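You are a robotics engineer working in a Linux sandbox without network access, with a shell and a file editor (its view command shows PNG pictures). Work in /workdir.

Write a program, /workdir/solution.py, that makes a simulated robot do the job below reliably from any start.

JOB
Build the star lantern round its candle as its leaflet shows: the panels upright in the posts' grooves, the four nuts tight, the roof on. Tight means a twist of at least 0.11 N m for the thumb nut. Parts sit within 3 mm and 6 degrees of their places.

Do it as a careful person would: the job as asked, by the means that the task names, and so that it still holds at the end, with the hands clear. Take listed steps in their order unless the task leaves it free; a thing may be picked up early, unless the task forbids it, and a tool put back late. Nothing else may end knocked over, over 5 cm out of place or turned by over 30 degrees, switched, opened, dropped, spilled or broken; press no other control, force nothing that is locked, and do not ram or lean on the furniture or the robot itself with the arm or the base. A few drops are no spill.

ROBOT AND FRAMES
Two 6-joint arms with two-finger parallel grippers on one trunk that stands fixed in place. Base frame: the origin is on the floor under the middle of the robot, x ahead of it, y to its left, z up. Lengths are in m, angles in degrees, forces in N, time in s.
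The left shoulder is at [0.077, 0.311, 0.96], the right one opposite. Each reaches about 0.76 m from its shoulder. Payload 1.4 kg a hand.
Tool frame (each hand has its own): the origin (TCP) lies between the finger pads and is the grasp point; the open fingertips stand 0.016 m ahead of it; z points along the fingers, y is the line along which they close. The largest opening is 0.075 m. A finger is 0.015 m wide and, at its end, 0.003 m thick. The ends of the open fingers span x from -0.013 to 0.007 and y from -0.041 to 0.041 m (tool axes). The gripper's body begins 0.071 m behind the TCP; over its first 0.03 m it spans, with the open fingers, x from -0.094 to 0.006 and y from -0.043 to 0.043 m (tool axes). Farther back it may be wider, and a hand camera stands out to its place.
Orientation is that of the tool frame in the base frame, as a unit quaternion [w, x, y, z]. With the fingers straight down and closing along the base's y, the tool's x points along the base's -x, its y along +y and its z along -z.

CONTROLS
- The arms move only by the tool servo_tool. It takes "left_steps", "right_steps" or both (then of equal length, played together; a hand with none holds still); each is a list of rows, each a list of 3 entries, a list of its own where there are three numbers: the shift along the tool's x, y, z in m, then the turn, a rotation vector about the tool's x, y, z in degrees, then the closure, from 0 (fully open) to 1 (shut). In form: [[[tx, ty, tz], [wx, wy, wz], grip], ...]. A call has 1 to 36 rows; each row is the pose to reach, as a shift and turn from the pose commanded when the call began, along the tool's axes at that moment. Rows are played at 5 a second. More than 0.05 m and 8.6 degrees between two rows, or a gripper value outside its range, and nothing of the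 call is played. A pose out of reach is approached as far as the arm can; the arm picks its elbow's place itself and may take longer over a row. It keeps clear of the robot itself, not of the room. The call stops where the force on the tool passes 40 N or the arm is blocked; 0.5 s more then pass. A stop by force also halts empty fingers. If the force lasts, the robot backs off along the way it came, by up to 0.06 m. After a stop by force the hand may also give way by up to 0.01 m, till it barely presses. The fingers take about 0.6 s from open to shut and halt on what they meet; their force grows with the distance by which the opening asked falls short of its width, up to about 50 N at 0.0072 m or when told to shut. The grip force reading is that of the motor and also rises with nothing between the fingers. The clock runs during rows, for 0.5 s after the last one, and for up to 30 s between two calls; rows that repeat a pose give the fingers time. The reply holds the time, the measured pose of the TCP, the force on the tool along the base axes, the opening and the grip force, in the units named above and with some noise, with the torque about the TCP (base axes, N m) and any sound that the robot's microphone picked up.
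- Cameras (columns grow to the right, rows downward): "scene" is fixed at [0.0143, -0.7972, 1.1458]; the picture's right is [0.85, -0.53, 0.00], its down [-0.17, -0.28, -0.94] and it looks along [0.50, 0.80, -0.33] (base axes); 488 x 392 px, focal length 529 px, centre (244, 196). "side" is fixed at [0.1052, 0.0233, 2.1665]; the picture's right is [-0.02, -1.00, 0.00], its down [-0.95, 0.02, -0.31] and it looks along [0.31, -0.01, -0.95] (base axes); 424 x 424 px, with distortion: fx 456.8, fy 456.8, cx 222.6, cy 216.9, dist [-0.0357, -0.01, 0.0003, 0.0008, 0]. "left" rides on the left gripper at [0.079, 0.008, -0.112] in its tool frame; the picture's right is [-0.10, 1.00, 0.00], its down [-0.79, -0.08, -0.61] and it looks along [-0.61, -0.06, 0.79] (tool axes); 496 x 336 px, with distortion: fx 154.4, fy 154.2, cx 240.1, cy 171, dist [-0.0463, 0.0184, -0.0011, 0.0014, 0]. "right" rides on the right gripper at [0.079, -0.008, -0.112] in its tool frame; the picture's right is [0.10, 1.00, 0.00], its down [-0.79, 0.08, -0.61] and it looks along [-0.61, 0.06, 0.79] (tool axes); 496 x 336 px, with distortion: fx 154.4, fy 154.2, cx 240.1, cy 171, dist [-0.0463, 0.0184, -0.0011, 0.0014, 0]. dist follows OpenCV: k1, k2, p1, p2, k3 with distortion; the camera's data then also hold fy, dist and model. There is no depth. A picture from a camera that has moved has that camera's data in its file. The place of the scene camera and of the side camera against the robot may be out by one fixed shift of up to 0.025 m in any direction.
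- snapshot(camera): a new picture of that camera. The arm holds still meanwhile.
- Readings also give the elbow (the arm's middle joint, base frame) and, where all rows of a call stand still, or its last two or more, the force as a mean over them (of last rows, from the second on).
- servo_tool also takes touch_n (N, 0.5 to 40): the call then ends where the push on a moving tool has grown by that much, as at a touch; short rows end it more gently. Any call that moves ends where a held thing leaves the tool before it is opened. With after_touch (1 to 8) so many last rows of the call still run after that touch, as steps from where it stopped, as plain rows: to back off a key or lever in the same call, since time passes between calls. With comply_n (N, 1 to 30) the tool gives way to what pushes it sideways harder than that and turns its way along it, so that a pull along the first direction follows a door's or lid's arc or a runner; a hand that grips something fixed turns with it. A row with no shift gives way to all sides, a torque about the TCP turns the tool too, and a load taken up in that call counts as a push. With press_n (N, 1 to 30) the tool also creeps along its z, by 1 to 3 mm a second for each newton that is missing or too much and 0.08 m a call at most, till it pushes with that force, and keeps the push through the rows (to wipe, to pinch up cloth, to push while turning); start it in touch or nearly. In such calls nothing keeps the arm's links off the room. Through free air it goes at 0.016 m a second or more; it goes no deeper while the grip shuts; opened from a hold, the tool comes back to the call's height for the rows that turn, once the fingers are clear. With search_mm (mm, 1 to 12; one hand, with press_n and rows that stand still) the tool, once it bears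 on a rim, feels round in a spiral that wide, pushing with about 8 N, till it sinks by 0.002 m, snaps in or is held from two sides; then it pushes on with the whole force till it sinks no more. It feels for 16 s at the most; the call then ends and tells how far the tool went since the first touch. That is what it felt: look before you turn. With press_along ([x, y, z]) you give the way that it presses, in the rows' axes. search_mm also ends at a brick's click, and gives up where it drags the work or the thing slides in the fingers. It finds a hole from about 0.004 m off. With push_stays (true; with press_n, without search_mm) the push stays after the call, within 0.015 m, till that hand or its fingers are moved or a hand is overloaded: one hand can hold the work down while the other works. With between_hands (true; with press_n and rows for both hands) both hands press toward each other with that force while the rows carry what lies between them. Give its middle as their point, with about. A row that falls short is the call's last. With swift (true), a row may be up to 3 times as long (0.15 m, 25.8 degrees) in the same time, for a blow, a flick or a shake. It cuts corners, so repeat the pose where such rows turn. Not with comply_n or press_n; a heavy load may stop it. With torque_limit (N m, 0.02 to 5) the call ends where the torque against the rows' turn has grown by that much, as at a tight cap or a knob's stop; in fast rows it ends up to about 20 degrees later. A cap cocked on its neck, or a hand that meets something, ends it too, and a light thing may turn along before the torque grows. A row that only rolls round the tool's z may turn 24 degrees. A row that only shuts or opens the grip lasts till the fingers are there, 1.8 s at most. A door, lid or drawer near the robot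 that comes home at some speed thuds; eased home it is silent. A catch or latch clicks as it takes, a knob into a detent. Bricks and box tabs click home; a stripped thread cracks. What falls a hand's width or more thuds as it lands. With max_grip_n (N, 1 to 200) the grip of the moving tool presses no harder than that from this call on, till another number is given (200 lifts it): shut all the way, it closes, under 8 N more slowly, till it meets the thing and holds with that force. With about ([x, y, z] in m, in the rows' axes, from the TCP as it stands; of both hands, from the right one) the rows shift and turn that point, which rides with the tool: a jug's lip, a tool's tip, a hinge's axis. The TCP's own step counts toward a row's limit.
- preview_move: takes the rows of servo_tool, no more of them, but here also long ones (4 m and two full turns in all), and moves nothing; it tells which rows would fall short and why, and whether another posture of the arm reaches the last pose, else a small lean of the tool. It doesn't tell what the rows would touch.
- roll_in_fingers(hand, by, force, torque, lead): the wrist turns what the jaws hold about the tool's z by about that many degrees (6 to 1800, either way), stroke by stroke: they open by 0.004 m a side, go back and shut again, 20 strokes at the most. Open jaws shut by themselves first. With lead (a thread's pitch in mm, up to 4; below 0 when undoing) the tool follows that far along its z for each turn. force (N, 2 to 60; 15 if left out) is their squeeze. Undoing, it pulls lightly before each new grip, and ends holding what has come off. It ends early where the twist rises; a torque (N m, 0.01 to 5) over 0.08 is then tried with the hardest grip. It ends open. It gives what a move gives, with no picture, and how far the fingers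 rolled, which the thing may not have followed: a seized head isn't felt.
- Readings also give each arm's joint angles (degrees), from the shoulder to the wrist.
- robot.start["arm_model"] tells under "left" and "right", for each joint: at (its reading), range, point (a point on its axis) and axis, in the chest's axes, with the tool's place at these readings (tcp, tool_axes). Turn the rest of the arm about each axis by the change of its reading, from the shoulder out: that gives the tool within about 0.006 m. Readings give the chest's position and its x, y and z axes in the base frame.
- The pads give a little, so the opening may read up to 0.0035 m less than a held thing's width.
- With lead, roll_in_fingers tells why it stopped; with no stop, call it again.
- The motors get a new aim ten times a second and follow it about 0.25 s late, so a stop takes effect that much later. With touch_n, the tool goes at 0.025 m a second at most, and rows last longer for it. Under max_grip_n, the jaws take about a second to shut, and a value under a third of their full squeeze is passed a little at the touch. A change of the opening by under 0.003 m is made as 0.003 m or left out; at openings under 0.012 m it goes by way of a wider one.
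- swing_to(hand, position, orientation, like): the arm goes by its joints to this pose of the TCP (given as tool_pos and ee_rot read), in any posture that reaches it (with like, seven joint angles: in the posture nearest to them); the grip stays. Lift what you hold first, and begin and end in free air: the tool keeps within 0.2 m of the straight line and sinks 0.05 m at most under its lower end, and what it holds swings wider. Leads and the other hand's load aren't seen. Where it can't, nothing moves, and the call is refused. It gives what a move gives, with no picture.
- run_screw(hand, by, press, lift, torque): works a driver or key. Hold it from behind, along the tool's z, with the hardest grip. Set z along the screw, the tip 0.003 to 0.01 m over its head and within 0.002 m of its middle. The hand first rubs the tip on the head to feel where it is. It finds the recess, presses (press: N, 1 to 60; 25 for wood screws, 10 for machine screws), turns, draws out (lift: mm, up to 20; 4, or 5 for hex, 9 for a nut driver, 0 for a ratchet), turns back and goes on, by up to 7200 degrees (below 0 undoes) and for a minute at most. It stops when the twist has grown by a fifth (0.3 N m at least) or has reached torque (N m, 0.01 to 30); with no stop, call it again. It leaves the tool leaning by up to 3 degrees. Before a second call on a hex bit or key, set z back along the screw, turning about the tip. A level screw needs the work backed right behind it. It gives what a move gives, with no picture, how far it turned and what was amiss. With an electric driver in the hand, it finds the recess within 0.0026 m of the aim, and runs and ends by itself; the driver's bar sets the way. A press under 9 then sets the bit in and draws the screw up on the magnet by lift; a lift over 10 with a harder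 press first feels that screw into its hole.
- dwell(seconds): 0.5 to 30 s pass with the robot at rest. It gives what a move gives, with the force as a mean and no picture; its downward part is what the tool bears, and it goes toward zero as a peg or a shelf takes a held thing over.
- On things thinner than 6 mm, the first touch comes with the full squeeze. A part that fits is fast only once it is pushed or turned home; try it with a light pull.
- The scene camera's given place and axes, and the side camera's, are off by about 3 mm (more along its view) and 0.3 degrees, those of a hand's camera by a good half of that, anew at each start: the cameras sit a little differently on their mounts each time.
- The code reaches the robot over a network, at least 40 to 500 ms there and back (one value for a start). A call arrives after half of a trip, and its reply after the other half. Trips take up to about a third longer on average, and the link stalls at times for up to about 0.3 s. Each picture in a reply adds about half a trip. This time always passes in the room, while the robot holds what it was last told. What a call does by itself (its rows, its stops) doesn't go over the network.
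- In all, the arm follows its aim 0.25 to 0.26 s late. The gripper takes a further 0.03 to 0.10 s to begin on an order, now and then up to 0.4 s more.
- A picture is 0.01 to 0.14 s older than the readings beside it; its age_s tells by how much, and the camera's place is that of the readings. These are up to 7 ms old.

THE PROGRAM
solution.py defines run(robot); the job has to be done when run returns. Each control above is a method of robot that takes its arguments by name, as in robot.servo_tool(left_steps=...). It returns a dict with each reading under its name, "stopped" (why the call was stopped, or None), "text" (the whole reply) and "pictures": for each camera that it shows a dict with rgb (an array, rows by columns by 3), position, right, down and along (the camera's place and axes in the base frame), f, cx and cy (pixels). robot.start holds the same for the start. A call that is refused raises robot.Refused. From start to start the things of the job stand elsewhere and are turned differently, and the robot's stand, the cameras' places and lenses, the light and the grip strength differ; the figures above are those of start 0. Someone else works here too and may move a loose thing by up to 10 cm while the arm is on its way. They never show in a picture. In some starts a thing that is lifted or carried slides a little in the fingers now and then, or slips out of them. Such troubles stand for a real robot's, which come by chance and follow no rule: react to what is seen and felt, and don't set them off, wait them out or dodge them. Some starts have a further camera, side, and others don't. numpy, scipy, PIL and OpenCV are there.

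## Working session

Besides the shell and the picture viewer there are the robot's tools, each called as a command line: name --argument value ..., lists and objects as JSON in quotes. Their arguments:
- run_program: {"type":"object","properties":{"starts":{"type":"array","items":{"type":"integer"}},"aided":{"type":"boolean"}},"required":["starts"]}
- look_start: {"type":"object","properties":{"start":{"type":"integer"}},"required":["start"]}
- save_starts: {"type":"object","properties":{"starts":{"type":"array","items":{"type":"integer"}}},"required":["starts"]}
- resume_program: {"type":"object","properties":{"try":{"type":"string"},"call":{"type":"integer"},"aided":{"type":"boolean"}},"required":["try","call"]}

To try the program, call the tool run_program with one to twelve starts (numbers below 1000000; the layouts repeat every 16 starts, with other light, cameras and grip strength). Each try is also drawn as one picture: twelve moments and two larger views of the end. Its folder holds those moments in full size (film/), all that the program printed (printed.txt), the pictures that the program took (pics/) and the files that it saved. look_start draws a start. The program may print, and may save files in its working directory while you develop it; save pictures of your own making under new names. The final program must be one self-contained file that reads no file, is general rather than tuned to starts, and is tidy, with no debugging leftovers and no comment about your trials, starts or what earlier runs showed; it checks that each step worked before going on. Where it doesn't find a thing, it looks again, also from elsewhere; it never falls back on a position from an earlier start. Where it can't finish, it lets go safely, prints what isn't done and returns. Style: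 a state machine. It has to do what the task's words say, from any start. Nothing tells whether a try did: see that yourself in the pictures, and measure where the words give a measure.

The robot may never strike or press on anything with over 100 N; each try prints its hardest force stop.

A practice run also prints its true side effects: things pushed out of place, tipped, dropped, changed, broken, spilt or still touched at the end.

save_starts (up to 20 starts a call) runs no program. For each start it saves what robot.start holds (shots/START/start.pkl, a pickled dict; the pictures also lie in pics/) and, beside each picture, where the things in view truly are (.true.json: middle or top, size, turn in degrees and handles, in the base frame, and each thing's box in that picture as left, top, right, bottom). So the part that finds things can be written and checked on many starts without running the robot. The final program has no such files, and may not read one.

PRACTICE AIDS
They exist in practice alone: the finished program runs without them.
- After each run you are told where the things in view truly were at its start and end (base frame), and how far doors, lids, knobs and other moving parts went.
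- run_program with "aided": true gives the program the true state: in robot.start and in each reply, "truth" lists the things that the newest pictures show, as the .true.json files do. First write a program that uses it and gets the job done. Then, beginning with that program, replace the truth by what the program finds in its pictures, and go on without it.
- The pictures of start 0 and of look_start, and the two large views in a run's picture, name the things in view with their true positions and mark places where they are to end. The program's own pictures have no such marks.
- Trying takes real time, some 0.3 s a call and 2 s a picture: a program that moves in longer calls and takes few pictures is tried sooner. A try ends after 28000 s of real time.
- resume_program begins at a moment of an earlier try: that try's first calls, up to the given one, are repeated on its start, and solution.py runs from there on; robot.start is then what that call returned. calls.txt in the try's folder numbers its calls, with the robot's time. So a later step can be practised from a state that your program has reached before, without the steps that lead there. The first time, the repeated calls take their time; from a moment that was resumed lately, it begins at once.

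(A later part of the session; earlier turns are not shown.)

```bash
cd /workdir; cat src/h_plan.py
```

```text
# ---------------------------------------------------------------- grasps and places

def hold(point, turns, width, ahead, cost=0, slants=(0,), tilts=range(-180, 180, 6)):
    """Ways to pinch a point of a part, in mm and degrees.

    The closing line turns about the part's axis, the fingers tilt about that line and may meet
    the part at a slant. The point lies so far ahead of the TCP.
    """
    rows = []
    for turn, tilt, slant in itertools.product(turns, tilts, slants):
        held = pose(np.array(point) * MM, rot_z(turn * DEG) @ rot_y((180 - tilt) * DEG))
        back = pose((MM, 0, -ahead * MM))
        rows.append((held @ pose(R=rot_x(slant * DEG)) @ back, held @ back, width * MM,
                     cost + min((tilt / 30) ** 2, 3) + (slant / 5) ** 2, ahead * MM))
    return rows


class Grasps:
    """All ways to hold one kind of part: the tool's poses in the part's frame, the widths and the costs."""

    def __init__(self, *holds):
        self.taken, self.held, self.width, self.cost, self.ahead = map(np.array, zip(*sum(holds, [])))


ROUND, SQUARE = range(0, 360, 10), range(0, 360, 90)
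GRASPS = {
    "base": Grasps(*(hold((x, y, 99), range(0, 360, 20), 4, 3, tilts=range(-60, 61, 10)) for x, y in rect(ROD, ROD))),
    "cup": Grasps(hold((0, 0, 13), ROUND, 39.6, 11), hold((0, 0, 8), ROUND, 39.6, 11, 1)),
    "candle": Grasps(hold((0, 0, 32), ROUND, 34, 7), hold((0, 0, 22), ROUND, 34, 7, 1)),
    "post": Grasps(hold((0, 0, 73), SQUARE, 19.8, 5), hold((0, 0, 73), SQUARE, 19.8, 10, 1),
                   hold((0, 0, 73), SQUARE, 19.8, 13, 2)),
    "panel": Grasps(hold((0, 0, 72), (0, 180), 4, 8, slants=range(-6, 7, 3)), hold((0, 0, 73), (90, 270), 72, 12, 3),
                    hold((0, 0, 70), (90, 270), 72, 19, 8, tilts=(-54, -45, -36, 36, 45, 54))),
    "frame": Grasps(*(hold(rot_z(turn * DEG) @ [x, 42.15, 4], (turn, turn + 180), 35.7, 8, abs(x) / 8)
                      for turn in SQUARE for x in (-10, 0, 10))),
    "nut": Grasps(hold((0, 0, 7), ROUND, 16.6, 11), hold((0, 0, 8), ROUND, 16.6, 13, 1),
                  hold((0, 0, 10), ROUND, 16.6, 13.5, 3), hold((0, 0, 10), ROUND, 16.6, 13.5, slants=(-20, 20), tilts=(0,))),
    "roof": Grasps(hold((0, 0, 38), ROUND, 16, 11))}

# Per kind: its foot over the base's foot when seated, how far it slides in, and the height it comes down from.
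FRAME_FLOOR = SOCKET_FLOOR + POST_HEIGHT
SEATING = {kind: np.array(heights) * MM for kind, heights in {
    "cup": (RECESS_FLOOR, PLATE - RECESS_FLOOR, 108), "candle": (RECESS_FLOOR + CUP_FLOOR, 16 - CUP_FLOOR, 106),
    "post": (SOCKET_FLOOR, ROD_TOP - SOCKET_FLOOR, 110), "panel": (PLATE, FRAME_FLOOR - PLATE, 108),
    "frame": (FRAME_FLOOR, ROD_TOP - FRAME_FLOOR, 27), "nut": (ROD_TOP - 4.7, 4.7, 15),
    "roof": (FRAME_FLOOR + FRAME_HEIGHT - 7, 7, 30)}.items()}
# How far a part that could not be stood up all the way may lean when let go, and still settle on its foot.
LEANS = {"cup": 35, "candle": 15, "nut": 25, "roof": 25}
BACK, SPARES = 0.045, (6 * MM, 3.5 * MM)


class Goal:
    """A pose for a part: on the mat, or in one of the base's numbered seats.

    The part comes down to it from the height rise, and slides into it from the height entry.
    """

    def __init__(self, carrier, local, cost=0.0, seat=None, entry=0.0, rise=0.015):
        self.carrier, self.local, self.cost, self.seat, self.entry, self.rise = carrier, local, cost, seat, entry, rise

    @property
    def T(self):
        return self.carrier.T @ self.local


class Grooves(Goal):
    """A panel's seat, which lies as the two posts stand."""

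    def __init__(self, base, one, other, turn):
        entry, rise = SEATING["panel"][1:]
        super().__init__(base, pose(-UP * entry, rot_z(turn * DEG)), 0.0, one.seat, entry, rise)
        self.one, self.other = one, other

    @property
    def T(self):
        a, b = apply(self.one.T, np.array([7, 0, POST_HEIGHT]) * MM), apply(self.other.T, np.array([0, 7, POST_HEIGHT]) * MM)
        across = unit(np.cross(UP, b - a))
        return pose((a + b) / 2, np.c_[np.cross(across, UP), across, UP]) @ self.local


def seats(world, kind):
    """The free seats for a kind, each with every turn that fits."""
    taken = [thing.seat for thing in world.parts(kind)]
    at, count, turns = {"post": ((-ROD, -ROD), 4, [0]), "nut": ((-ROD, -ROD), 4, ROUND),
                        "panel": ((0, -ROD), 4, (0, 180)), "frame": ((0, 0), 1, SQUARE),
                        "roof": ((0, 0), 1, SQUARE)}.get(kind, ((0, 0), 1, range(0, 360, 5)))
    foot, way_in = np.r_[np.array(at) * MM, SEATING[kind][0]], SEATING[kind][1:]
    if kind in ("candle", "roof"):
        under = [thing for thing in world.parts("cup" if kind == "candle" else "frame") if thing.seat == 0]
        return [Goal(thing, pose(foot - UP * SEATING[thing.kind][0], rot_z(turn * DEG)), 0.0, 0, *way_in)
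                for thing in under for turn in turns]
    if kind == "panel":
        posts = {post.seat: post for post in world.parts("post")}
        return [Grooves(world.base, posts[k], posts[(k + 1) % 4], turn) for k in range(4) if k not in taken for turn in turns]
    return [Goal(world.base, pose(R=rot_z(k * np.pi / 2)) @ pose(foot, rot_z(turn * DEG)), 0.0, k, *way_in)
            for k in range(count) if k not in taken for turn in turns]


def spot_grid(step):
    x, y = np.meshgrid(*(np.arange(-half, half + 1, step) * MM for half in MAT_HALF))
    return np.c_[x.ravel(), y.ravel(), np.zeros(x.size)]


def spans(world, spots):
    """How far points on the mat are from the left and from the right arm's upright axis."""
    return [np.linalg.norm((apply(world.mat.T, spots) - arm.shoulder[:3, 3])[:, :2], axis=1) for arm in world.arms]


def outline_on_mat(world, thing):
    return apply(inv(world.mat.T) @ thing.T, thing.shape.wire[::3])[:, :2]


def work_spot(world):
    """A better place for the base, if there is one, and the small parts that lie in the way there."""
    others = [(thing, outline_on_mat(world, thing)) for thing in world.parts() if not thing.rides(world.base)]

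    def rate(spots, R):
        left, right = spans(world, spots)
        cost = ((left - 0.375) / np.where(left > 0.375, 0.028, 0.05)) ** 2 + (np.maximum(right - 0.47, 0) / 0.045) ** 2
        rods = np.c_[rect(ROD, ROD), np.zeros(4)] * MM @ R.T
        farthest = np.max([np.min(spans(world, spots + rod), axis=0) for rod in rods], axis=0)
        cost += (np.maximum(farthest - 0.443, 0) / 0.006) ** 2
        cost[(np.abs(spots[:, :2]) + 0.06 * np.abs(R[0]).sum() > np.array(MAT_HALF) * MM + 3 * MM).any(1)] = np.inf
        fair, blocked = np.nonzero(cost < 20)[0], []
        cost[cost >= 20] = np.inf
        for thing, points in others + [(None, STANDS.wire[::3, :2])]:
            gap = np.ones(len(spots))
            gap[fair] = np.abs((points - spots[fair, None, :2]) @ R[:2, :2]).max(2).min(1) - 0.06
            if thing and thing.kind in ("cup", "candle", "nut", "roof"):
                cost += np.where(gap < 0.025, 2, np.maximum(1 - gap / 0.05, 0) * 2)
                blocked.append((thing, gap < 0.025))
            else:
                cost += np.where(gap < 0.015, 100, np.maximum(1 - gap / 0.07, 0) ** 2 * 8)
        k = cost.argmin()
        return Goal(world.mat, pose(spots[k], R), cost[k]), [thing for thing, near in blocked if near[k]]

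    here = rate(world.base.local[None, :3, 3], world.base.local[:3, :3])[0]
    best = min((rate(spot_grid(6), rot_z(yaw * DEG)) for yaw in range(-45, 45, 15)), key=lambda entry: entry[0].cost)
    return best if best[0].cost + 2.5 + 8 * world.base.plans < here.cost else (None, [])


def rests(world, thing, rest, site):
    """Free places on the mat, near the left arm, to put a part down at. The base is to stand at site.

    A part that lies is easiest to stand up when it lies across the arm's way.
    """
    spots, shape = spot_grid(15), thing.shape
    size = np.linalg.norm(((shape.tips - shape.centre) @ rest.T)[:, :2], axis=1).max()
    points = [outline_on_mat(world, other) for other in world.parts() if other is not thing]
    points = np.vstack(points + [STANDS.wire[:, :2], apply(site, SHAPES["base"].skin[:, :3])[:, :2]])
    room = np.linalg.norm(points - spots[:, None, :2], axis=2).min(1) - size
    cost = (np.maximum(spans(world, spots)[0] - 0.4, 0) / 0.05) ** 2 + np.maximum(1 - room / 0.06, 0) ** 2 * 6
    cost += 3 * np.linalg.norm(spots - apply(inv(world.mat.T), thing.middle), axis=1)
    cost[(room < 0.018) | (np.abs(spots[:, :2]) + size + 6 * MM > np.array(MAT_HALF) * MM).any(1)] = np.inf
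    goals = []
    while len(goals) < 14 * 24 and np.isfinite(cost.min()):
        k = cost.argmin()
        T = world.dropped(thing.kind, rest, spots[k])
        outward = unit(spots[k] - apply(inv(world.mat.T), world.arms[0].shoulder[:3, 3]) * [1, 1, 0])
        for turn in range(0, 360, 15):
            local = pose(spots[k], rot_z(turn * DEG)) @ shifted(T, -spots[k])
            goals.append(Goal(world.mat, local, cost[k] + 8 * (local[:3, 2] @ outward) ** 2))
        cost[np.linalg.norm(spots - spots[k], axis=1) < 0.04] = np.inf
    return goals


class Move:
    """A plan to take a part, lift it by lift, and let it go at the height stop over a goal."""

    def __init__(self, world, arm, thing, k, goal):
        self.world, self.arm, self.thing, self.goal = world, arm, thing, goal
        grasps = GRASPS[thing.kind]
        self.taken, self.held, self.width = grasps.taken[k], grasps.held[k], grasps.width[k]
        self.pinch = np.array([-MM, 0, grasps.ahead[k]])
        racked = thing.kind == "panel" and thing.T[2, 2] > 0.9
        self.lift = 0.02 if racked else 0.015
        self.source = Goal(world.mat, inv(world.mat.T) @ thing.T, 1.0, None, 13 * MM * racked, self.lift + 3 * MM)
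        on_base = apply(inv(world.base.T) @ thing.T, thing.shape.tips)
        if thing is not world.base and (np.abs(on_base[:, :2]).max(1) < 0.062).any():
            self.lift, self.source.cost = max(self.lift, (ROD_TOP + 10) * MM - on_base[:, 2].min()), np.inf
        self.stop, self.opening, self.parting, self.retreat = 0.0, None, None, None
        self.eyes, self.given_up, self.near, self.pressed, self.ceiling = [arm], [], False, False, 0.0
        self.turned, self.slack_tries = 0.0, 0

    def opened(self, spare):
        return float(np.clip(self.width + 2 * spare, 0.014, 0.075))

    def crowding(self, space, poses, opening, load=False):
        """A cost for the nearness of things along the tool's way; infinite where it would touch."""
        cost = 0
        for q in self.arm.solve(np.array(poses)):
            if np.isnan(q[0]):
                return np.inf
            bodies = self.arm.bodies(q, opening)
            gaps = space.gaps([(self.thing.shape, bodies[0][1] @ inv(self.held))] if load else bodies, 0.007)
            if gaps.min() < (-1 if load else 0.9) * MM:
                return np.inf
            cost += (np.maximum(1 - gaps / 0.007, 0) ** 2).sum()
        return 3 * cost / len(poses)

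    def rate_taking(self, space, without):
        """Chooses the opening. The second space lacks the part itself."""
        T = self.thing.T @ self.taken
        way = [shifted(T, -T[:3, 2] * back) for back in np.linspace(0, BACK, 4)]
        cost, self.opening = min((self.crowding(space, way, self.opened(spare)) + k, self.opened(spare))
                                 for k, spare in enumerate(SPARES))
        return cost if np.isinf(cost) else cost + self.crowding(without, [shifted(T, UP * self.lift)], self.width)

    def rate_placing(self, without):
        """Chooses where and how to let go, and how to leave."""
        kind, seated = self.thing.kind, self.goal.seat is not None
        self.parting, self.stop, rise = self.opened(3 * MM), 0.0, self.goal.rise
        if kind == "panel" and seated and self.width > 0.05:
            fingertips = apply(self.held, corners((-5 * MM, 0, 0.016), (7 * MM, 0, 0.016)))
            self.stop = (ROD_TOP + 3 - PLATE) * MM - fingertips[:, 2].min()
        T = shifted(self.goal.T @ self.held, UP * self.stop)
        way = [shifted(T, UP * high) for high in np.linspace(0, rise - self.stop, int(rise / 0.016) + 2)]
        cost = self.crowding(without, way, self.width)
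        if not seated and np.isfinite(cost):
            cost += self.crowding(without, way[-1:], self.width, load=True)
        if np.isinf(cost):
            return cost
        placed = Space(self.world, self.arm, [self.thing], alone=True, more=[(self.thing.shape, self.goal.T)])
        far = 0.1 if kind in ("cup", "candle") and seated else 0.04
        ways = [-T[:3, 2] * far, UP * far]
        costs = [self.crowding(placed, [shifted(T, d * part) for part in np.linspace(0, 1, 6)], self.parting) for d in ways]
        self.retreat = ways[int(np.argmin(costs))]
        return cost + min(costs)


def effort(arm, poses, high):
    """A cost for the postures at the tool's poses, by so much higher and drawn back; NaN out of reach."""
    raised, backed = poses.copy(), poses.copy()
    raised[..., 2, 3] += high
    backed[..., :3, 3] -= BACK * poses[..., :3, 2]
    cost = strain(arm.solve(np.array([poses, raised, backed]))).max(0)
    return np.where(poses[..., 2, 2] < -0.2, cost + 1.5 * (1 + poses[..., 2, 2]), np.nan)


def plan_move(world, thing, goals):
    """The cheapest Move by which either arm takes a part to one of the goals, or None."""
    grasps, options, lift = GRASPS[thing.kind], [], Move(world, None, thing, 0, None).lift
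    ends, extras = np.array([goal.T for goal in goals]), np.array([goal.cost for goal in goals])
    for arm in world.arms:
        first = grasps.cost + effort(arm, thing.T @ grasps.taken, lift)
        for R in thing.shunned:
            first += 3 * (np.einsum("nij,ij->n", thing.T[:3, :3] @ grasps.taken[:, :3, :3], R) > 2.85)
        for k in np.argsort(first)[:min(np.isfinite(first).sum(), 400)]:
            total = first[k] + effort(arm, ends @ grasps.held[k], goals[0].rise) + extras
            options += [(total[j], arm, k, j) for j in np.nonzero(np.isfinite(total))[0]]
    spaces = {arm: (Space(world, arm, alone=True), Space(world, arm, [thing], alone=True)) for arm in world.arms}
    least, best, takings, placings = np.inf, None, {}, {}
    for cost, arm, k, j in sorted(options, key=lambda option: option[0]):
        if cost + 1 > least or len(takings) + len(placings) > (300 if best else 2500):
            break
        if (arm, k) not in takings:
            move = Move(world, arm, thing, k, goals[j])
            takings[arm, k] = move.rate_taking(*spaces[arm]), move.opening
        if np.isinf(takings[arm, k][0]):
            continue
        place = arm, (ends[j] @ grasps.held[k] / MM).round().astype(int).tobytes(), grasps.width[k]
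        if place not in placings:
            placings[place] = Move(world, arm, thing, k, goals[j]).rate_placing(spaces[arm][1])
        if cost + takings[arm, k][0] + placings[place] < least:
            least, best = cost + takings[arm, k][0] + placings[place], Move(world, arm, thing, k, goals[j])
            best.opening = takings[arm, k][1]
    if best:
        best.rate_placing(spaces[best.arm][1])
    return best


def plan_placing(move, goals):
    """Gives a move the cheapest of the goals that suits how its part is held now. Tells whether there is one."""
    arm, former, move.held = move.arm, move.goal, inv(move.thing.local)
    space, now = Space(move.world, arm, [move.thing], alone=True), arm.tool()
    costs = np.array([goal.cost + effort(arm, goal.T @ move.held, goal.rise)
                      + norm(offset(now, goal.T @ move.held) * [9, 9, 0, 1, 1, 1]) for goal in goals])
    for k in np.argsort(costs)[:min(np.isfinite(costs).sum(), 300)]:
        move.goal = goals[k]
        if np.isfinite(move.rate_placing(space)):
            return True
    move.goal = former
    return False


def plan_press(world, thing, point, depth):
    """An arm, and its tool's pose, whose shut fingers touch a point of a part and can push it down; or None."""
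    options = []
    for arm, tilt, roll in itertools.product(world.arms, (0, 12, 24), range(-90, 91, 30)):
        heading = np.arctan2(*(point - arm.shoulder[:3, 3])[1::-1])
        T = tool_pose(point, heading, tilt * DEG, roll * DEG) @ pose((-MM, 0, -0.016))
        qs = arm.solve(np.array([shifted(T, UP * high) for high in (-depth, 0, 0.03)]))
        if not np.isnan(qs).any():
            options.append((strain(qs).max() + tilt / 10, arm, T, qs))
    for _, arm, T, qs in sorted(options, key=lambda option: option[0]):
        space = Space(world, arm, [thing], alone=True)
        if all(space.gaps(arm.bodies(q, 0), 3 * MM).min() > 2 * MM for q in qs):
            return arm, T
    return None
```

```bash
cd /workdir; sed -n 1,360p src/j_job.py
```

```text
# ---------------------------------------------------------------- the job

STEPS = ("cup", "candle", "post", "panel", "frame", "nut", "roof")
SQUEEZE = {"base": 200, "cup": 15, "candle": 15, "post": 25, "panel": 25, "frame": 40, "nut": 15, "roof": 20}
PRESS_SPOTS = {"candle": [(11, 0, 40)], "panel": [(0, 0, 80)], "roof": [(0, 0, 44)],
               "frame": [(x, y, FRAME_HEIGHT) for x, y in circle(ROD, n=4)]}
NUT_TRAVEL = SEATING["nut"][0] - (FRAME_FLOOR + FRAME_HEIGHT) * MM
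NUT_GRIP = tool_pose((0, 0, 19 * MM - NUT_TRAVEL), 0, 0) @ pose((MM, 0, 0))
LEAD = 0.7 * MM / (2 * np.pi)
# The twist to read off a tight nut, in N m. The reading holds the joints' friction too, so this leaves room for it.
TIGHT = 0.26
TABLE_WINDOW = np.array([(-0.212, -0.56), (0.18, 0.56)])
MOST_SETBACKS, MOST_PLANS = 8, 14

# How a part may creep or slide between the pads, and how it may be pushed about where it lies.
CREEP = np.r_[np.array([1, 0.05, 1]) * MM, np.array([0.1, 2, 0.05]) * DEG]
SLIDE = np.r_[np.array([5, 0.1, 5]) * MM, np.array([0.3, 8, 0.2]) * DEG]

# The right arm's first looks: a point on the mat in mm, the tool's tilt, side lean and roll, the camera's height.
FIRST_LOOKS = ((-130, -110, 0, 0, 0, 0.97), (-120, -330, -5, 0, 0, 0.96), (-20, -330, 15, 0, 80, 0.97),
               (40, -260, 20, 0, 0, 0.96), (-20, -200, 15, 0, -80, 0.96), (40, -40, 20, 0, 0, 0.96),
               (-60, -20, 10, 15, 50, 0.95), (-100, -200, 10, -15, -40, 0.95))
SEARCH_SPOTS = np.array([(x, y) for y in (440, -440, 260, -260, 90, -90) for x in (90, -110)]) * MM


def landmarks(shape, T):
    return apply(T, shape.tips[::max(len(shape.tips) // 8, 1)])


class Job:
    """The state machine. Each state is a method that returns the name of the next one."""

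    def __init__(self, robot):
        self.world = World(robot.start)
        self.rig = Rig(robot, self.world)
        self.thing = self.move = self.site = None
        self.setbacks, self.in_the_way, self.quitting = collections.Counter(), [], False

    def step(self, state):
        """Runs one state. A setback leads to recover, and too many of them to the end."""
        try:
            return getattr(self, state)()
        except (Trouble, self.rig.robot.Refused) as trouble:
            print(f"setback in {state}: {trouble}")
        if self.quitting:
            return {"finish": None, "let_go": "finish"}.get(state, "let_go")
        self.setbacks[self.thing] += 1
        self.quitting = self.setbacks[self.thing] > MOST_SETBACKS
        return "survey" if state == "survey" and not self.quitting else "recover"

    # ---- moving about and looking

    def park(self, arm, busy=()):
        """Takes an arm up and back; and aside, as far as it takes to keep clear of the posed shapes in busy."""
        for aside in (-5, 20, 40, 60, 80):
            q = PARKED + np.array([arm.side * aside, -0.3 * max(aside, 0), 0, 0, 0, 0]) * DEG
            if (all(gap_between(*body, *part, 0.05) >= 0.05 for body in busy for part in arm.bodies(q))
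                    and self.rig.travel(arm, q)):
                return
        raise Trouble(f"the {arm.name} arm finds no way back")

    def reach(self, arm, T, later=()):
        """Takes an arm to a pose. The other one gives way, also for the poses that come later."""
        other, qs = self.world.other(arm), [self.rig.posture(arm, each) for each in (T, *later)]
        busy = [body for q in qs for body in arm.bodies(q)]
        near = any(gap_between(*body, *part, 0.04) < 0.04 for body in busy for part in other.bodies())
        if near or not self.rig.travel(arm, qs[0]):
            self.park(other, busy + arm.bodies(np.r_[qs[0][0], PARKED[1:]]))
            if not self.rig.travel(arm, qs[0]):
                raise Trouble("there is no free way")

    def gaze(self, arm, points, before=(), busy=(), distance=0.16):
        """Turns an arm's camera to the points, and tells whether it could."""
        for q in itertools.islice(viewpoints(self.world, arm, points, before, busy, distance), 5):
            with contextlib.suppress(FellShort):
                if self.rig.travel(arm, q):
                    return True
        return False

    def views_of(self, points, count, distance, before=()):
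        """Pictures of the points from so many new sides, taken by the nearer empty hand."""
        middle, views = np.mean(points, axis=0), []
        arm = min(self.world.arms, key=lambda arm: norm(arm.shoulder[:3, 3] - middle) + bool(arm.width))
        other = self.world.other(arm)
        if min(shape.distance(apply(inv(T), points)).min() for shape, T in other.bodies()) < 0.13:
            self.park(other)
        for _ in range(count):
            if self.gaze(arm, points, [view.eye for view in [*before, *views]], distance=distance):
                views += self.rig.look(arm)
            else:
                self.park(other)
        return views

    def confirm(self, thing, views, deviations=PUSH):
        """Makes sure that a part is where it was, or near there."""
        found = self.world.follow(thing, views, deviations)
        if found.edges < (0.15 if thing is self.world.base else 0.24) * found.area / (found.area + 350):
            self.world.lose(thing)
            raise Trouble(f"the {thing.kind} is not where it was")

    def watch(self, *eyes):
        """Looks, and follows the held part if it has slid in the fingers."""
        views = self.rig.look(*eyes)
        self.world.follow(self.thing, views, SLIDE)
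        return views

    def spot(self, thing, views, window):
        """Looks for a missing part in the views. The base is sought with what has been built on it."""
        world, shape = self.world, thing.last_figure
        if shape in (None, thing.shape):
            return Finder(world, views).find([thing], *window, max(1.0 - 0.1 * thing.searches, 0.7))
        start = world.mat.T @ pose([*window.mean(0), thing.last_seen[2, 3]], thing.last_seen[:3, :3])
        T = hunt(views, shape, start, world.screens(), 0.12)
        if merit(views, shape, T, world.screens()).edges > 0.2:
            world.put(thing, T, FLAT)

    def seek(self, thing):
        """Looks for a missing part round where it was last seen, then all over the table."""
        world, spots, views, before = self.world, list(SEARCH_SPOTS), [], thing.last_seen
        if before is not None:
            place = apply(before, thing.shape.centre)[:2]
            spots = [np.clip(place, *TABLE_WINDOW)] + sorted(spots, key=lambda spot: norm(spot - place))
        thing.searches += 1
        world.veils = [block_shape((-215, -560, -9), (180, 560, (thing.last_figure or thing.shape).high[2] / MM), 200)]
        try:
            for spot in spots:
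                points = apply(world.mat.T, np.c_[spot + np.array(circle(0.05, n=6)), np.full(6, 0.02)])
                views = views[-6:] + self.views_of(points, 2 if views else 3, 0.19)
                self.spot(thing, views, np.clip([spot - 0.15, spot + 0.15], *TABLE_WINDOW))
                if thing.known:
                    break
            else:
                raise Trouble(f"a {thing.kind} is nowhere to be seen")
        finally:
            world.veils = []
        if thing is world.base and before is not None:
            quarters = np.round(wrap(yaw_of(before) - yaw_of(thing.local)) / (np.pi / 2))
            thing.local = thing.local @ pose(R=rot_z(quarters * np.pi / 2))

    def sight_in_seat(self, views, highest):
        """Looks for the part in its seat, or up to a height over it, and tells whether it is there."""
        world, thing, goal = self.world, self.thing, self.move.goal
        poses = [shifted(goal.T, UP * high) for high in np.arange(-self.run_down(), highest, 1.5 * MM)]
        merits = [merit(views, thing.shape, T, world.screens(thing)) for T in poses]
        best = max(range(len(poses)), key=lambda k: merits[k].total * (1 if k else 1.1))
        if merits[best].edges < 0.12 or merits[best].edges + merits[best].tones < 0.65:
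            return False
        world.put(thing, poses[best], spread(0.7, 2, 1, 1.5))
        world.hand_over(thing, goal.carrier)
        thing.seat = goal.seat
        world.observe(views, 3)
        return True

    # ---- states: finding and choosing

    def orient(self):
        """Finds the mat in the first pictures, or else from where the hands park."""
        world, rig, pictures = self.world, self.rig, self.rig.robot.start["pictures"]
        views = [world.view(pictures[arm.name], arm) for arm in world.arms]
        views += [View(picture) for name, picture in pictures.items() if name not in HANDS]
        for swing in (0, 15, -15, None):
            T = find_mat(views)
            if T is not None:
                world.put(world.mat, T, MAT_DOUBT)
                return "survey"
            for arm in world.arms * (swing is not None):
                rig.play(arm, rig.glide(arm, arm.q, PARKED + np.array([swing, 0, 0, -25, 0, 0]) * DEG))
                views.append(rig.snap(arm))
        print("not done: everything, since the mat is nowhere to be seen")
        return None

    def survey(self):
        """Looks over the mat with both hands, learns the arms' errors, and finds the parts."""
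        world, rig = self.world, self.rig
        views = [rig.snap(arm) for arm in world.arms]
        self.park(world.arms[0])
        for arm in world.arms[::-1]:
            for x, y, tilt, side, roll, height in FIRST_LOOKS:
                point = apply(world.mat.T, np.array([x, -arm.side * y, 0]) * MM)
                heading = np.arctan2(*(point - arm.shoulder[:3, 3])[1::-1])
                for more in range(0, 40, 5):
                    R = (rot_z(heading) @ rot_y(np.pi - (tilt + more) * DEG)
                         @ rot_x(-arm.side * side * DEG) @ rot_z(-arm.side * roll * DEG))
                    ray, mount = R @ [-0.3, 0, 0.95], R @ arm.mount[:3, 3]
                    q = arm.solve(pose(point - (point[2] - mount[2] - height) / ray[2] * ray - mount, R))
                    if not np.isnan(q[0]) and Space(world, arm).gap(q, 0.03) > 0.029 and rig.travel(arm, q):
                        views.append(rig.snap(arm))
                        break
            self.park(arm)
        world.fit_mounts(views)
        world.calibrate(views, 40)
        large = ("panel", "frame", "roof", "base")
        for kinds in (large, ("post", "candle", "cup", "nut") + large):
            for kind in kinds:
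                missing = [thing for thing in world.things if thing.kind == kind and not thing.known]
                if missing:
                    Finder(world, views[2:]).find(missing, *TABLE_WINDOW, 0.9)
            world.calibrate(views, 6)
        return "choose"

    def choose(self):
        """Picks the next part: first what it takes to get the base within reach, then by the leaflet."""
        world, self.move = self.world, None
        undone = [thing for thing in world.things[1:] if thing is not world.base and not thing.done]
        if self.quitting or not undone:
            return "finish"
        for self.thing in [world.base] + undone:
            if self.thing.local is None and (self.thing is world.base or not self.thing.searches):
                return "search"
        self.site, self.in_the_way = None, []
        if not any(post.done for post in world.parts("post")) and world.base.plans < 3:
            self.site, self.in_the_way = work_spot(world)
        if self.site:
            self.thing = (self.in_the_way + [world.base])[0]
        else:
            kind = min((thing.kind for thing in undone), key=STEPS.index)
            self.thing = min((thing for thing in undone if thing.kind == kind), key=lambda thing: (
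                thing.seat is None, not thing.known,
                thing.known and norm(thing.middle - world.arms[0].shoulder[:3, 3]) + self.setbacks[thing] // 2))
        if self.thing.seat is not None:
            self.move = self.thing.move
            return "check"
        return "inspect" if self.thing.known else "search"

    def search(self):
        """Looks for a missing part: in its seat if it was last seen there, else on the table."""
        world, thing, move = self.world, self.thing, self.thing.move
        taken = [None] + [other.seat for other in world.parts(thing.kind)]
        if (move and move.goal.seat not in taken and move.goal.carrier.known
                and norm((world.mat.T @ thing.last_seen - move.goal.T)[:2, 3]) < 0.05):
            self.move = move
            if self.sight_in_seat(self.views_of(landmarks(thing.shape, move.goal.T), 2, 0.14), move.goal.entry + 2 * MM):
                return "check"
        self.seek(thing)
        return "choose"

    def inspect(self):
        """Looks at the part from two sides or more, and settles how it lies."""
        world, thing = self.world, self.thing
        points = landmarks(thing.shape, thing.T)
        views = self.views_of(points, 2, 0.14)
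        if thing.kind in ("post", "cup", "nut") and thing.carrier is world.mat:
            world.lose(thing)
            middle = apply(thing.last_seen, thing.shape.centre)[:2]
            Finder(world, views).find([thing], middle - 0.02, middle + 0.02, 0.7)
            if not thing.known:
                raise Trouble(f"the {thing.kind} is not where it was")
        else:
            self.confirm(thing, views)
        more = views
        while thing.kind == "post" and more:
            world.read_grooves(thing, more)
            sure = np.abs(thing.votes[:2] - thing.votes[2:]).min() >= 5
            more = [] if sure or len(views) > 4 else self.views_of(points, 1, 0.13, views)
            views = views + more
        return "plan"

    def choices(self, seated):
        """Sets of goals for the part, best first: its seats, then places from where there may be a way to them."""
        world, thing = self.world, self.thing
        if thing is world.base:
            yield [Goal(world.mat, self.site.local @ pose(R=rot_z(k * np.pi / 2))) for k in range(4)]
            return
        if seated and thing not in self.in_the_way:
            yield seats(world, thing.kind)
        if thing.held:
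            yield [goal for goal in (self.move.goal, self.move.source) if goal.seat is None]
        turns = [rest for rest, _ in RESTS[thing.kind][thing.kind == "panel":]]
        if thing.kind in LEANS and tilt_of(thing.T) > 45 * DEG:
            turns.insert(1, rot_x(LEANS[thing.kind] * DEG))
        for R in turns:
            yield rests(world, thing, R, (self.site or world.base).local)

    def plan(self):
        thing = self.thing
        thing.plans += 1
        if thing.plans > MOST_PLANS:
            return "finish"
        for goals in filter(None, self.choices(seated=True)):
            self.move = thing.move = plan_move(self.world, thing, goals)
            if self.move:
                return "take"
        raise Trouble(f"no way to move the {thing.kind}")

    # ---- states: moving a part

    def take(self):
        """Brings the hand round the part by sight, and grips it."""
        world, rig, move = self.world, self.rig, self.move
        arm, thing = move.arm, move.thing
        T = thing.T @ move.taken
        rig.fingers(arm, move.opening)
        self.reach(arm, shifted(T, -T[:3, 2] * BACK), [T])
        views = rig.look(arm)
        self.confirm(thing, views)
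        if norm(thing.middle - apply(move.source.T, thing.shape.centre)) > 5 * MM:
            return "choose"
        if thing.kind == "post" and world.read_grooves(thing, views):
            return "plan"
        move.near = True
        if move.opening - move.width < 8 * MM:
            self.steer(arm, lambda: thing.T @ move.taken @ pose((0, 0, -0.018)), 0.6 * MM)
        self.steer(arm, lambda: thing.T @ move.taken, 1.5 * MM)
        self.pinch(SQUEEZE[thing.kind])
        world.hand_over(thing, arm)
        pinch, narrow = apply(thing.local, apply(move.held, move.pinch)), move.width < 0.05
        turn = rot_log(move.held[:3, :3].T @ thing.local[:3, :3].T) * [1, 0, narrow]
        thing.local = pose(pinch * [1, 0, 1], rot_exp(turn)) @ shifted(thing.local, -pinch)
        world.forget(thing.states, np.zeros(6))
        world.loosen(thing, np.r_[np.array([1, 0.3, 1]) * MM, np.array([0.3, 3, 0.2 if narrow else 2]) * DEG], pinch)
        return "lift"

    def pinch(self, force):
        """Shuts the fingers, and makes sure by their opening that the part is between them."""
        move = self.move
        self.rig.grip(move.arm, force)
        if abs(move.arm.width - move.width) > min(4 * MM, 0.6 * move.width):
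            self.world.lose(move.thing)
            raise Trouble(f"the {move.thing.kind} is not in the fingers")

    def lift(self):
        """Lifts the part, and learns how far its weight draws the arm down."""
        rig, move, arm = self.rig, self.move, self.move.arm
        lifted = shifted(arm.tool(), UP * move.lift)
        move.ceiling = lifted[2, 3]
        rig.line(arm, shifted(lifted, 4 * MM * UP), step=4 * MM)
        for _ in range(4):
            rig.line(arm, lifted, UPRIGHT)
            rig.weigh(arm, UPRIGHT, 0.8)
            if arm.tool()[2, 3] > lifted[2, 3] - 6 * MM:
                self.watch(arm)
                return "redirect" if self.slid_too_far() else "carry"
        rig.line(arm, shifted(lifted, -UP * move.lift))
        self.world.lose(move.thing)
        raise Trouble(f"the {move.thing.kind} does not come up")

    def steer(self, arm, target, tolerance):
        """Brings the empty hand, by sight, to a pose that follows what it sees."""
        for _ in range(3):
            self.rig.line(arm, target(), GENTLE)
            self.rig.look(arm)
            if (np.abs((inv(target()) @ arm.tool())[:3, 3]) < [1.5 * MM, tolerance, 1.5 * MM]).all():
                return

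    def holding(self, high):
        """The tool's pose that has the part by so much over its goal."""
        return shifted(self.move.goal.T, UP * high) @ inv(self.thing.local)

    def height(self):
        return (self.thing.T - self.move.goal.T)[2, 3]

    def slid_too_far(self):
        """Whether the part has slid so far in the fingers that the plan for putting it down no longer holds."""
        move = self.move
        slide = offset(move.held, inv(self.thing.local))
        if norm(slide[:3]) < 3 * MM and norm(slide[3:]) < 5 * DEG:
            return False
        move.held = inv(self.thing.local)
```

```bash
cd /workdir; sed -n 361,700p src/j_job.py
```

```text
        space = Space(self.world, move.arm, [self.thing], alone=True)
        return norm(slide[3:]) > 15 * DEG or np.isinf(move.rate_placing(space))

    def keep_hold(self):
        if self.slid_too_far():
            raise Trouble(f"the {self.thing.kind} has slid in the fingers")

    def redirect(self):
        """Finds a goal for the part as it now lies in the fingers."""
        move = self.move
        move.thing.plans += 1
        seated = not move.given_up and move.thing.plans <= MOST_PLANS
        for goals in itertools.chain(self.choices(seated), [[move.source]]):
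            if plan_placing(move, [goal for goal in goals if goal not in move.given_up]):
                return "carry"
        raise Trouble(f"there is no place for the {self.thing.kind}")

    def carry(self):
        move = self.move
        self.reach(move.arm, self.holding(move.goal.rise), [self.holding(move.stop)])
        move.ceiling = move.arm.tool()[2, 3]
        return "align" if move.goal.entry else "put"

    def put(self):
        """Sets the part down on the mat."""
        self.watch(self.move.arm)
        self.keep_hold()
        self.rig.line(self.move.arm, self.holding(-1 * MM), GENTLE, 3 * MM)
        return "release"

    def observers(self):
        """Brings the free hand's camera to the mouth of the seat. Returns the arms that see it."""
        move, goal, other = self.move, self.move.goal, self.world.other(self.move.arm)
        foot = move.thing.shape.tips[move.thing.shape.tips[:, 2] < 2 * MM]
        points = apply(shifted(goal.T, UP * (goal.entry + 4 * MM)), foot[::max(len(foot) // 6, 1)])
        busy = [body for high in (goal.entry + 4 * MM, move.stop, goal.rise)
                for body in move.arm.bodies(self.rig.posture(move.arm, self.holding(high)))]
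        own = (self.holding(goal.entry) @ move.arm.eye())[:3, 3]
        return [move.arm] + [other] * self.gaze(other, points, [own], busy, 0.14 + 0.01 * self.setbacks[move.thing])

    def align(self):
        """Steers the part to just over the mouth of its seat, by sight."""
        world, rig, move, goal = self.world, self.rig, self.move, self.move.goal
        arm, thing, high = move.arm, move.thing, goal.entry + 4 * MM
        move.eyes = self.observers()
        world.loosen(thing, CREEP, move.pinch)
        views = self.watch(*move.eyes)
        if goal.seat is not None:
            self.confirm(world.base, views)
        if thing.kind == "post" and world.read_grooves(thing, views):
            return "redirect"
        if self.slid_too_far():
            return "redirect"
        if norm((thing.T - goal.T)[:2, 3]) > 0.025:
            raise Trouble(f"the {thing.kind} is not over its seat")
        if goal.rise > goal.entry + 30 * MM:
            rig.line(arm, self.holding(goal.entry + 20 * MM), step=7 * MM)
            self.watch(*move.eyes)
        shake, tolerance = FULL, (0.6 if thing.kind in ("panel", "nut", "frame") else 0.9) * MM
        for attempt in range(6):
            self.keep_hold()
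            T = self.holding(high)
            if shake is UPRIGHT:
                q = np.where(UPRIGHT > 0, rig.posture(arm, T), rig.commanded(arm))
                T = arm.tool(q + arm.errors[PLAY] * LASTING)
            rig.line(arm, T, shake)
            rig.weigh(arm, shake, 1 / (attempt + 2))
            self.watch(*move.eyes)
            miss = offset(shifted(goal.T, UP * high), thing.T)
            ahead, aside = (rot_z(-arm.q[0]) @ miss[:3])[:2]
            shake = UPRIGHT if abs(aside) < 0.8 * tolerance and norm(miss[3:]) < 0.8 * DEG else FULL
            if shake is UPRIGHT and np.hypot(ahead, aside) < tolerance * (1 + attempt / 4):
                break
        if norm(miss[:2]) > 2.5 * MM:
            raise Trouble(f"the {thing.kind} does not come to rest over its seat")
        return "insert"

    def sink(self, low, enough, radii, rim=np.inf):
        """Lets the part down towards the height low till it is below enough: straight, or in circles of the radii in mm.

        At the height rim there is an edge that it may catch on.
        """
        world, rig, move = self.world, self.rig, self.move
        for attempt, radius in enumerate(radii):
            self.keep_hold()
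            high = self.height()
            outside = high > rim - 1.2 * MM
            if radius:
                if attempt and outside:
                    rig.line(move.arm, self.holding(high + 3 * MM))
                rig.stir(move.arm, self.holding(min(high, rim)), radius * MM, np.clip(min(high, rim) - low, 0, 9 * MM))
            else:
                rig.line(move.arm, self.holding(low), UPRIGHT if outside else GENTLE, 4 * MM, fade=outside or low < 0)
            world.loosen(world.base, spread(0.7, 0.7, 0, 0))
            world.loosen(move.thing, CREEP / 2, move.pinch)
            self.watch(*move.eyes)
            if self.height() < enough + 0.3 * MM * attempt:
                return
        raise Trouble(f"the {move.thing.kind} does not go in")

    def insert(self):
        """Slides the part into its seat, and makes sure by the depth that it went in."""
        move, kind, entry = self.move, self.thing.kind, self.move.goal.entry
        if entry > 10 * MM:
            self.sink(entry - 7 * MM, entry - 3.8 * MM, (0, 1.0, 1.6, 2.4) if kind == "panel" else (1.2, 2.0, 2.8), entry)
            last = max(move.stop, 7 * MM)
            for low in np.linspace(entry - 7 * MM, last, int(max(entry - last - 10 * MM, 0) / 0.045 + 1.99))[1:]:
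                self.sink(low, low + 6 * MM, (0, 1.2, 0, 2.0, 0))
        rim = (PLATE - SOCKET_FLOOR) * MM if kind == "post" else entry
        if rim < 10 * MM:
            self.sink(-2.5 * MM, (2.0 if kind in ("nut", "roof") else 1.2) * MM, (1.2, 2.0, 2.8, 1.6), rim)
        elif not move.stop:
            self.sink(-2.5 * MM, 1.5 * MM, (0, 1.2, 2.0))
        return "release"

    def open_hand(self, opening):
        """Takes the strain off the arm, and opens its fingers."""
        arm = self.move.arm
        if arm.width:
            arm.droop, arm.width = np.zeros(6), 0.0
            self.rig.play(arm, [arm.q])
        self.rig.fingers(arm, opening)
        self.rig.steady(arm)

    def release(self):
        """Lets go and draws back. A panel that was held by its edges slides down the last part of its grooves."""
        world, rig, move = self.world, self.rig, self.move
        arm, thing = move.arm, move.thing
        world.hand_over(thing, move.goal.carrier)
        self.open_hand(move.parting)
        thing.seat = move.goal.seat
        world.loosen(thing, spread(1, 2, 1 if thing.seat is None else 2, 2))
        rig.line(arm, shifted(rig.aimed(arm), move.retreat), step=7 * MM)
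        move.near = False
        if move.stop:
            world.lose(thing)
        views = rig.look(*world.arms)
        if move.stop and not self.sight_in_seat(views, move.stop + 8 * MM):
            raise Trouble(f"the {thing.kind} is not in its seat")
        if thing.seat is not None and thing.kind != "nut":
            self.confirm(thing, views, spread(2, 3, 5, 3))
        return "choose" if thing.seat is None else "check"

    def check(self):
        """Judges by the last look whether the part has come home."""
        thing, move = self.thing, self.move
        miss = offset(move.goal.T, thing.T)
        if thing.kind == "nut":
            return "mount"
        if norm(miss[:2]) < 3 * MM and miss[2] < (1.6 if thing.kind == "post" else 2.2) * MM and tilt_of(thing.T) < 5 * DEG:
            thing.done = True
            return "choose"
        if thing.kind in PRESS_SPOTS and not move.pressed:
            return "press"
        thing.seat = None
        raise Trouble(f"the {thing.kind} has not come home")

    def press(self):
        """Pushes a part that stands too high down with the tips of the shut fingers."""
        world, rig, thing = self.world, self.rig, self.thing
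        self.move.pressed, depth = True, max(self.height(), 0)
        point = max(apply(thing.T, np.array(PRESS_SPOTS[thing.kind]) * MM), key=lambda point: point[2])
        found = plan_press(world, thing, point, depth)
        if found:
            arm, T = found
            rig.fingers(arm, 0)
            self.reach(arm, shifted(T, 0.025 * UP), [T])
            self.steer(arm, lambda: shifted(T, 5 * MM * UP), 1.5 * MM)
            rig.line(arm, shifted(T, -UP * depth + 6 * MM * arm.downward()), GENTLE, 3 * MM)
            rig.line(arm, shifted(T, 0.04 * UP), step=7 * MM)
            world.lose(thing)
            if not self.sight_in_seat(rig.look(*world.arms), depth + 5 * MM):
                raise Trouble(f"the {thing.kind} is not in its seat")
        return "check"

    # ---- states: the nuts

    def round_nut(self, arm):
        """The tool's poses round the rod, by the hand's roll from its middle; a growing roll does the nut up."""
        T = self.move.goal.T
        heading = np.arctan2(*(T[:3, 3] - arm.shoulder[:3, 3])[1::-1])
        middle = yaw_of(tool_pose(T[:3, 3], heading, 0) @ inv(T @ NUT_GRIP))
        return lambda roll: T @ pose(R=rot_z(middle - roll)) @ NUT_GRIP

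    def free_rolls(self, arm):
        """The ends of the widest range of roll over which a hand can go round the nut."""
        path, space = self.round_nut(arm), Space(self.world, arm, [self.thing], alone=True)

        def free(roll):
            q = arm.solve(path(roll))
            return strain(q) < 1.2 and space.gaps(arm.bodies(q, self.move.parting), 3 * MM).min() > MM

        runs = [list(run) for fine, run in itertools.groupby(np.arange(-132, 133, 6) * DEG, free) if fine]
        widest = max(runs, key=len, default=[0.0])
        return widest[0], widest[-1]

    def run_down(self):
        """How far the nut has run down its thread, going by its turns."""
        return min(self.move.turned * LEAD, NUT_TRAVEL)

    def mount(self):
        """Picks the hand that has the most room to turn the nut, and sends the other one away."""
        move = self.move
        move.parting, move.retreat = move.opened(5 * MM), 0.04 * UP
        move.arm = max(self.world.arms, key=lambda arm: np.ptp(self.free_rolls(arm)))
        self.park(self.world.other(move.arm))
        return "screw"

    def come_round_nut(self, force):
        """Takes the open hand back to the start of a stroke, looks and grips. Returns the stroke's path and its ends."""
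        world, rig, move = self.world, self.rig, self.move
        arm, nut = move.arm, move.thing
        (first, last), path = self.free_rolls(arm), self.round_nut(arm)
        if last - first < 35 * DEG:
            raise Trouble("there is no room to turn the nut")
        nut.local = shifted(move.goal.local, -UP * self.run_down())
        world.forget(nut.states, spread(0.3, 0, 1, 0.5))
        now = yaw_of(path(0) @ inv(rig.aimed(arm)))
        if move.near and norm((path(now) - arm.tool())[:3, 3]) < 0.015:
            rig.turn(arm, path, now, first, 22 * DEG)
        else:
            rig.fingers(arm, move.parting)
            self.reach(arm, shifted(path(first), 0.03 * UP), [path(roll) for roll in np.linspace(first, last, 5)])
            world.loosen(world.base, spread(1, 1, 0, 0))
            self.confirm(world.base, rig.look(arm))
            move.near = True
            rig.line(arm, self.round_nut(arm)(first), GENTLE)
        world.loosen(world.base, spread(1.5, 1.5, 0, 0))
        self.confirm(world.base, rig.look(arm))
        path = self.round_nut(arm)
        if norm((path(first) - arm.tool())[:2, 3]) > 2 * MM:
            rig.line(arm, path(first), GENTLE)
        self.pinch(force)
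        return path, first, last

    def screw(self):
        """One stroke with a light grip. It bears down, so that the lantern stays where it is."""
        rig, move, arm = self.rig, self.move, self.move.arm
        path, first, last = self.come_round_nut(12)
        down = 8 * MM * arm.downward()
        rig.line(arm, shifted(path(first), down))
        try:
            rig.turn(arm, lambda roll: shifted(path(roll), down), first, last, 14 * DEG, torque_limit=0.1)
            stiff = False
        except Stopped:
            stiff = True
        move.turned += yaw_of(path((first + last) / 2) @ inv(arm.tool())) + (last - first) / 2
        self.open_hand(move.parting)
        return "tighten" if stiff or move.turned * LEAD > 1.3 * NUT_TRAVEL else "screw"

    def tighten(self):
        """Turns on in small steps with the hardest grip, pressing the lantern on the mat, till the twist is enough."""
        rig, move, arm = self.rig, self.move, self.move.arm
        path, roll, _ = self.come_round_nut(200)
        depth, twists = 16 * MM, [0.0]
        rig.line(arm, shifted(path(roll), depth * arm.downward()))
        while twists[-1] < TIGHT and len(twists) < 16 and (len(twists) < 6 or max(twists[-3:]) > 0.1):
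            roll += np.clip(10 * (TIGHT + 0.04 - twists[-1]), 1, 2.5) * DEG
            depth = min(depth + 2 * MM * (twists[-1] > 0.15), 24 * MM)
            twists.append(rig.twist(arm, shifted(path(roll), depth * arm.downward())))
        self.open_hand(move.parting)
        if twists[-1] < TIGHT and np.mean(twists[-5:]) < 0.19:
            move.slack_tries += 1
            if move.slack_tries > 6:
                raise Trouble("the nut does not get tight")
            return "screw"
        if self.run_down() < NUT_TRAVEL / 2 and self.height() > -NUT_TRAVEL / 2:
            raise Trouble("the nut sticks before it is down")
        move.thing.done = True
        rig.line(arm, shifted(rig.aimed(arm), move.retreat), step=7 * MM)
        return "choose"

    # ---- states: setbacks and the end

    def recover(self):
        """Gets clear after a setback, and finds out how things stand."""
        world, rig, move, thing = self.world, self.rig, self.move, self.thing
        world.loosen(world.mat, spread(2, 0.4, 0, 0))
        if move is None:
            return "choose"
        arm = move.arm
        if move.near and world.base.known and thing is not world.base:
            world.loosen(world.base, spread(2, 2, 0, 0))
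        if thing.held and arm.holds:
            if self.quitting or self.setbacks[thing] % 3 == 0:
                move.given_up.append(move.goal)
            rig.withdraw(arm, UP * max(move.ceiling - arm.tool()[2, 3], 0.015))
            move.ceiling = 0.0
            if not world.base.known:
                self.seek(world.base)
            world.loosen(thing, 2 * CREEP, move.pinch)
            self.watch(arm)
            with contextlib.suppress(Trouble):
                self.park(world.other(arm))
            return "redirect"
        if thing.seat is None:
            thing.shunned.append((move.source.T @ move.taken)[:3, :3])
        if move.near:
            if not (thing.seat is not None and move.turned):
                world.lose(thing)
            at_source = norm((move.source.T @ move.taken - arm.tool())[:3, 3]) < 0.03
            self.open_hand(move.opening if at_source else move.parting)
            move.near = False
            rig.withdraw(arm, -BACK * arm.tool()[:3, 2] if at_source else move.retreat)
        return "choose"

    def let_go(self):
        """Lets a part that cannot be put back down on whatever lies under it."""
        for arm in self.world.arms:
            for thing in [thing for thing in self.world.parts() if thing.carrier is arm]:
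                drop = apply(thing.T, thing.shape.tips)[:, 2].min() - self.world.mat.T[2, 3]
                with contextlib.suppress(Trouble):
                    self.rig.line(arm, shifted(arm.tool(), -UP * drop), touch_n=5)
                self.world.hand_over(thing, self.world.mat)
            if arm.width:
                self.rig.fingers(arm, min(arm.width + 0.012, 0.075))
                self.rig.line(arm, shifted(arm.tool(), 0.04 * UP))
        return "finish"

    def finish(self):
        """Tells what is not done, and takes the hands away."""
        undone = collections.Counter(thing.kind for thing in self.world.things[2:] if not thing.done)
        print("not done: " + ", ".join(f"{undone[kind]} {kind}" for kind in STEPS if undone[kind]) if undone
              else "the lantern is built")
        self.quitting = True
        for arm in self.world.arms:
            with contextlib.suppress(Trouble):
                self.park(arm)
        return None


def run(robot):
    job, state = Job(robot), "orient"
    while state:
        state = job.step(state)
```

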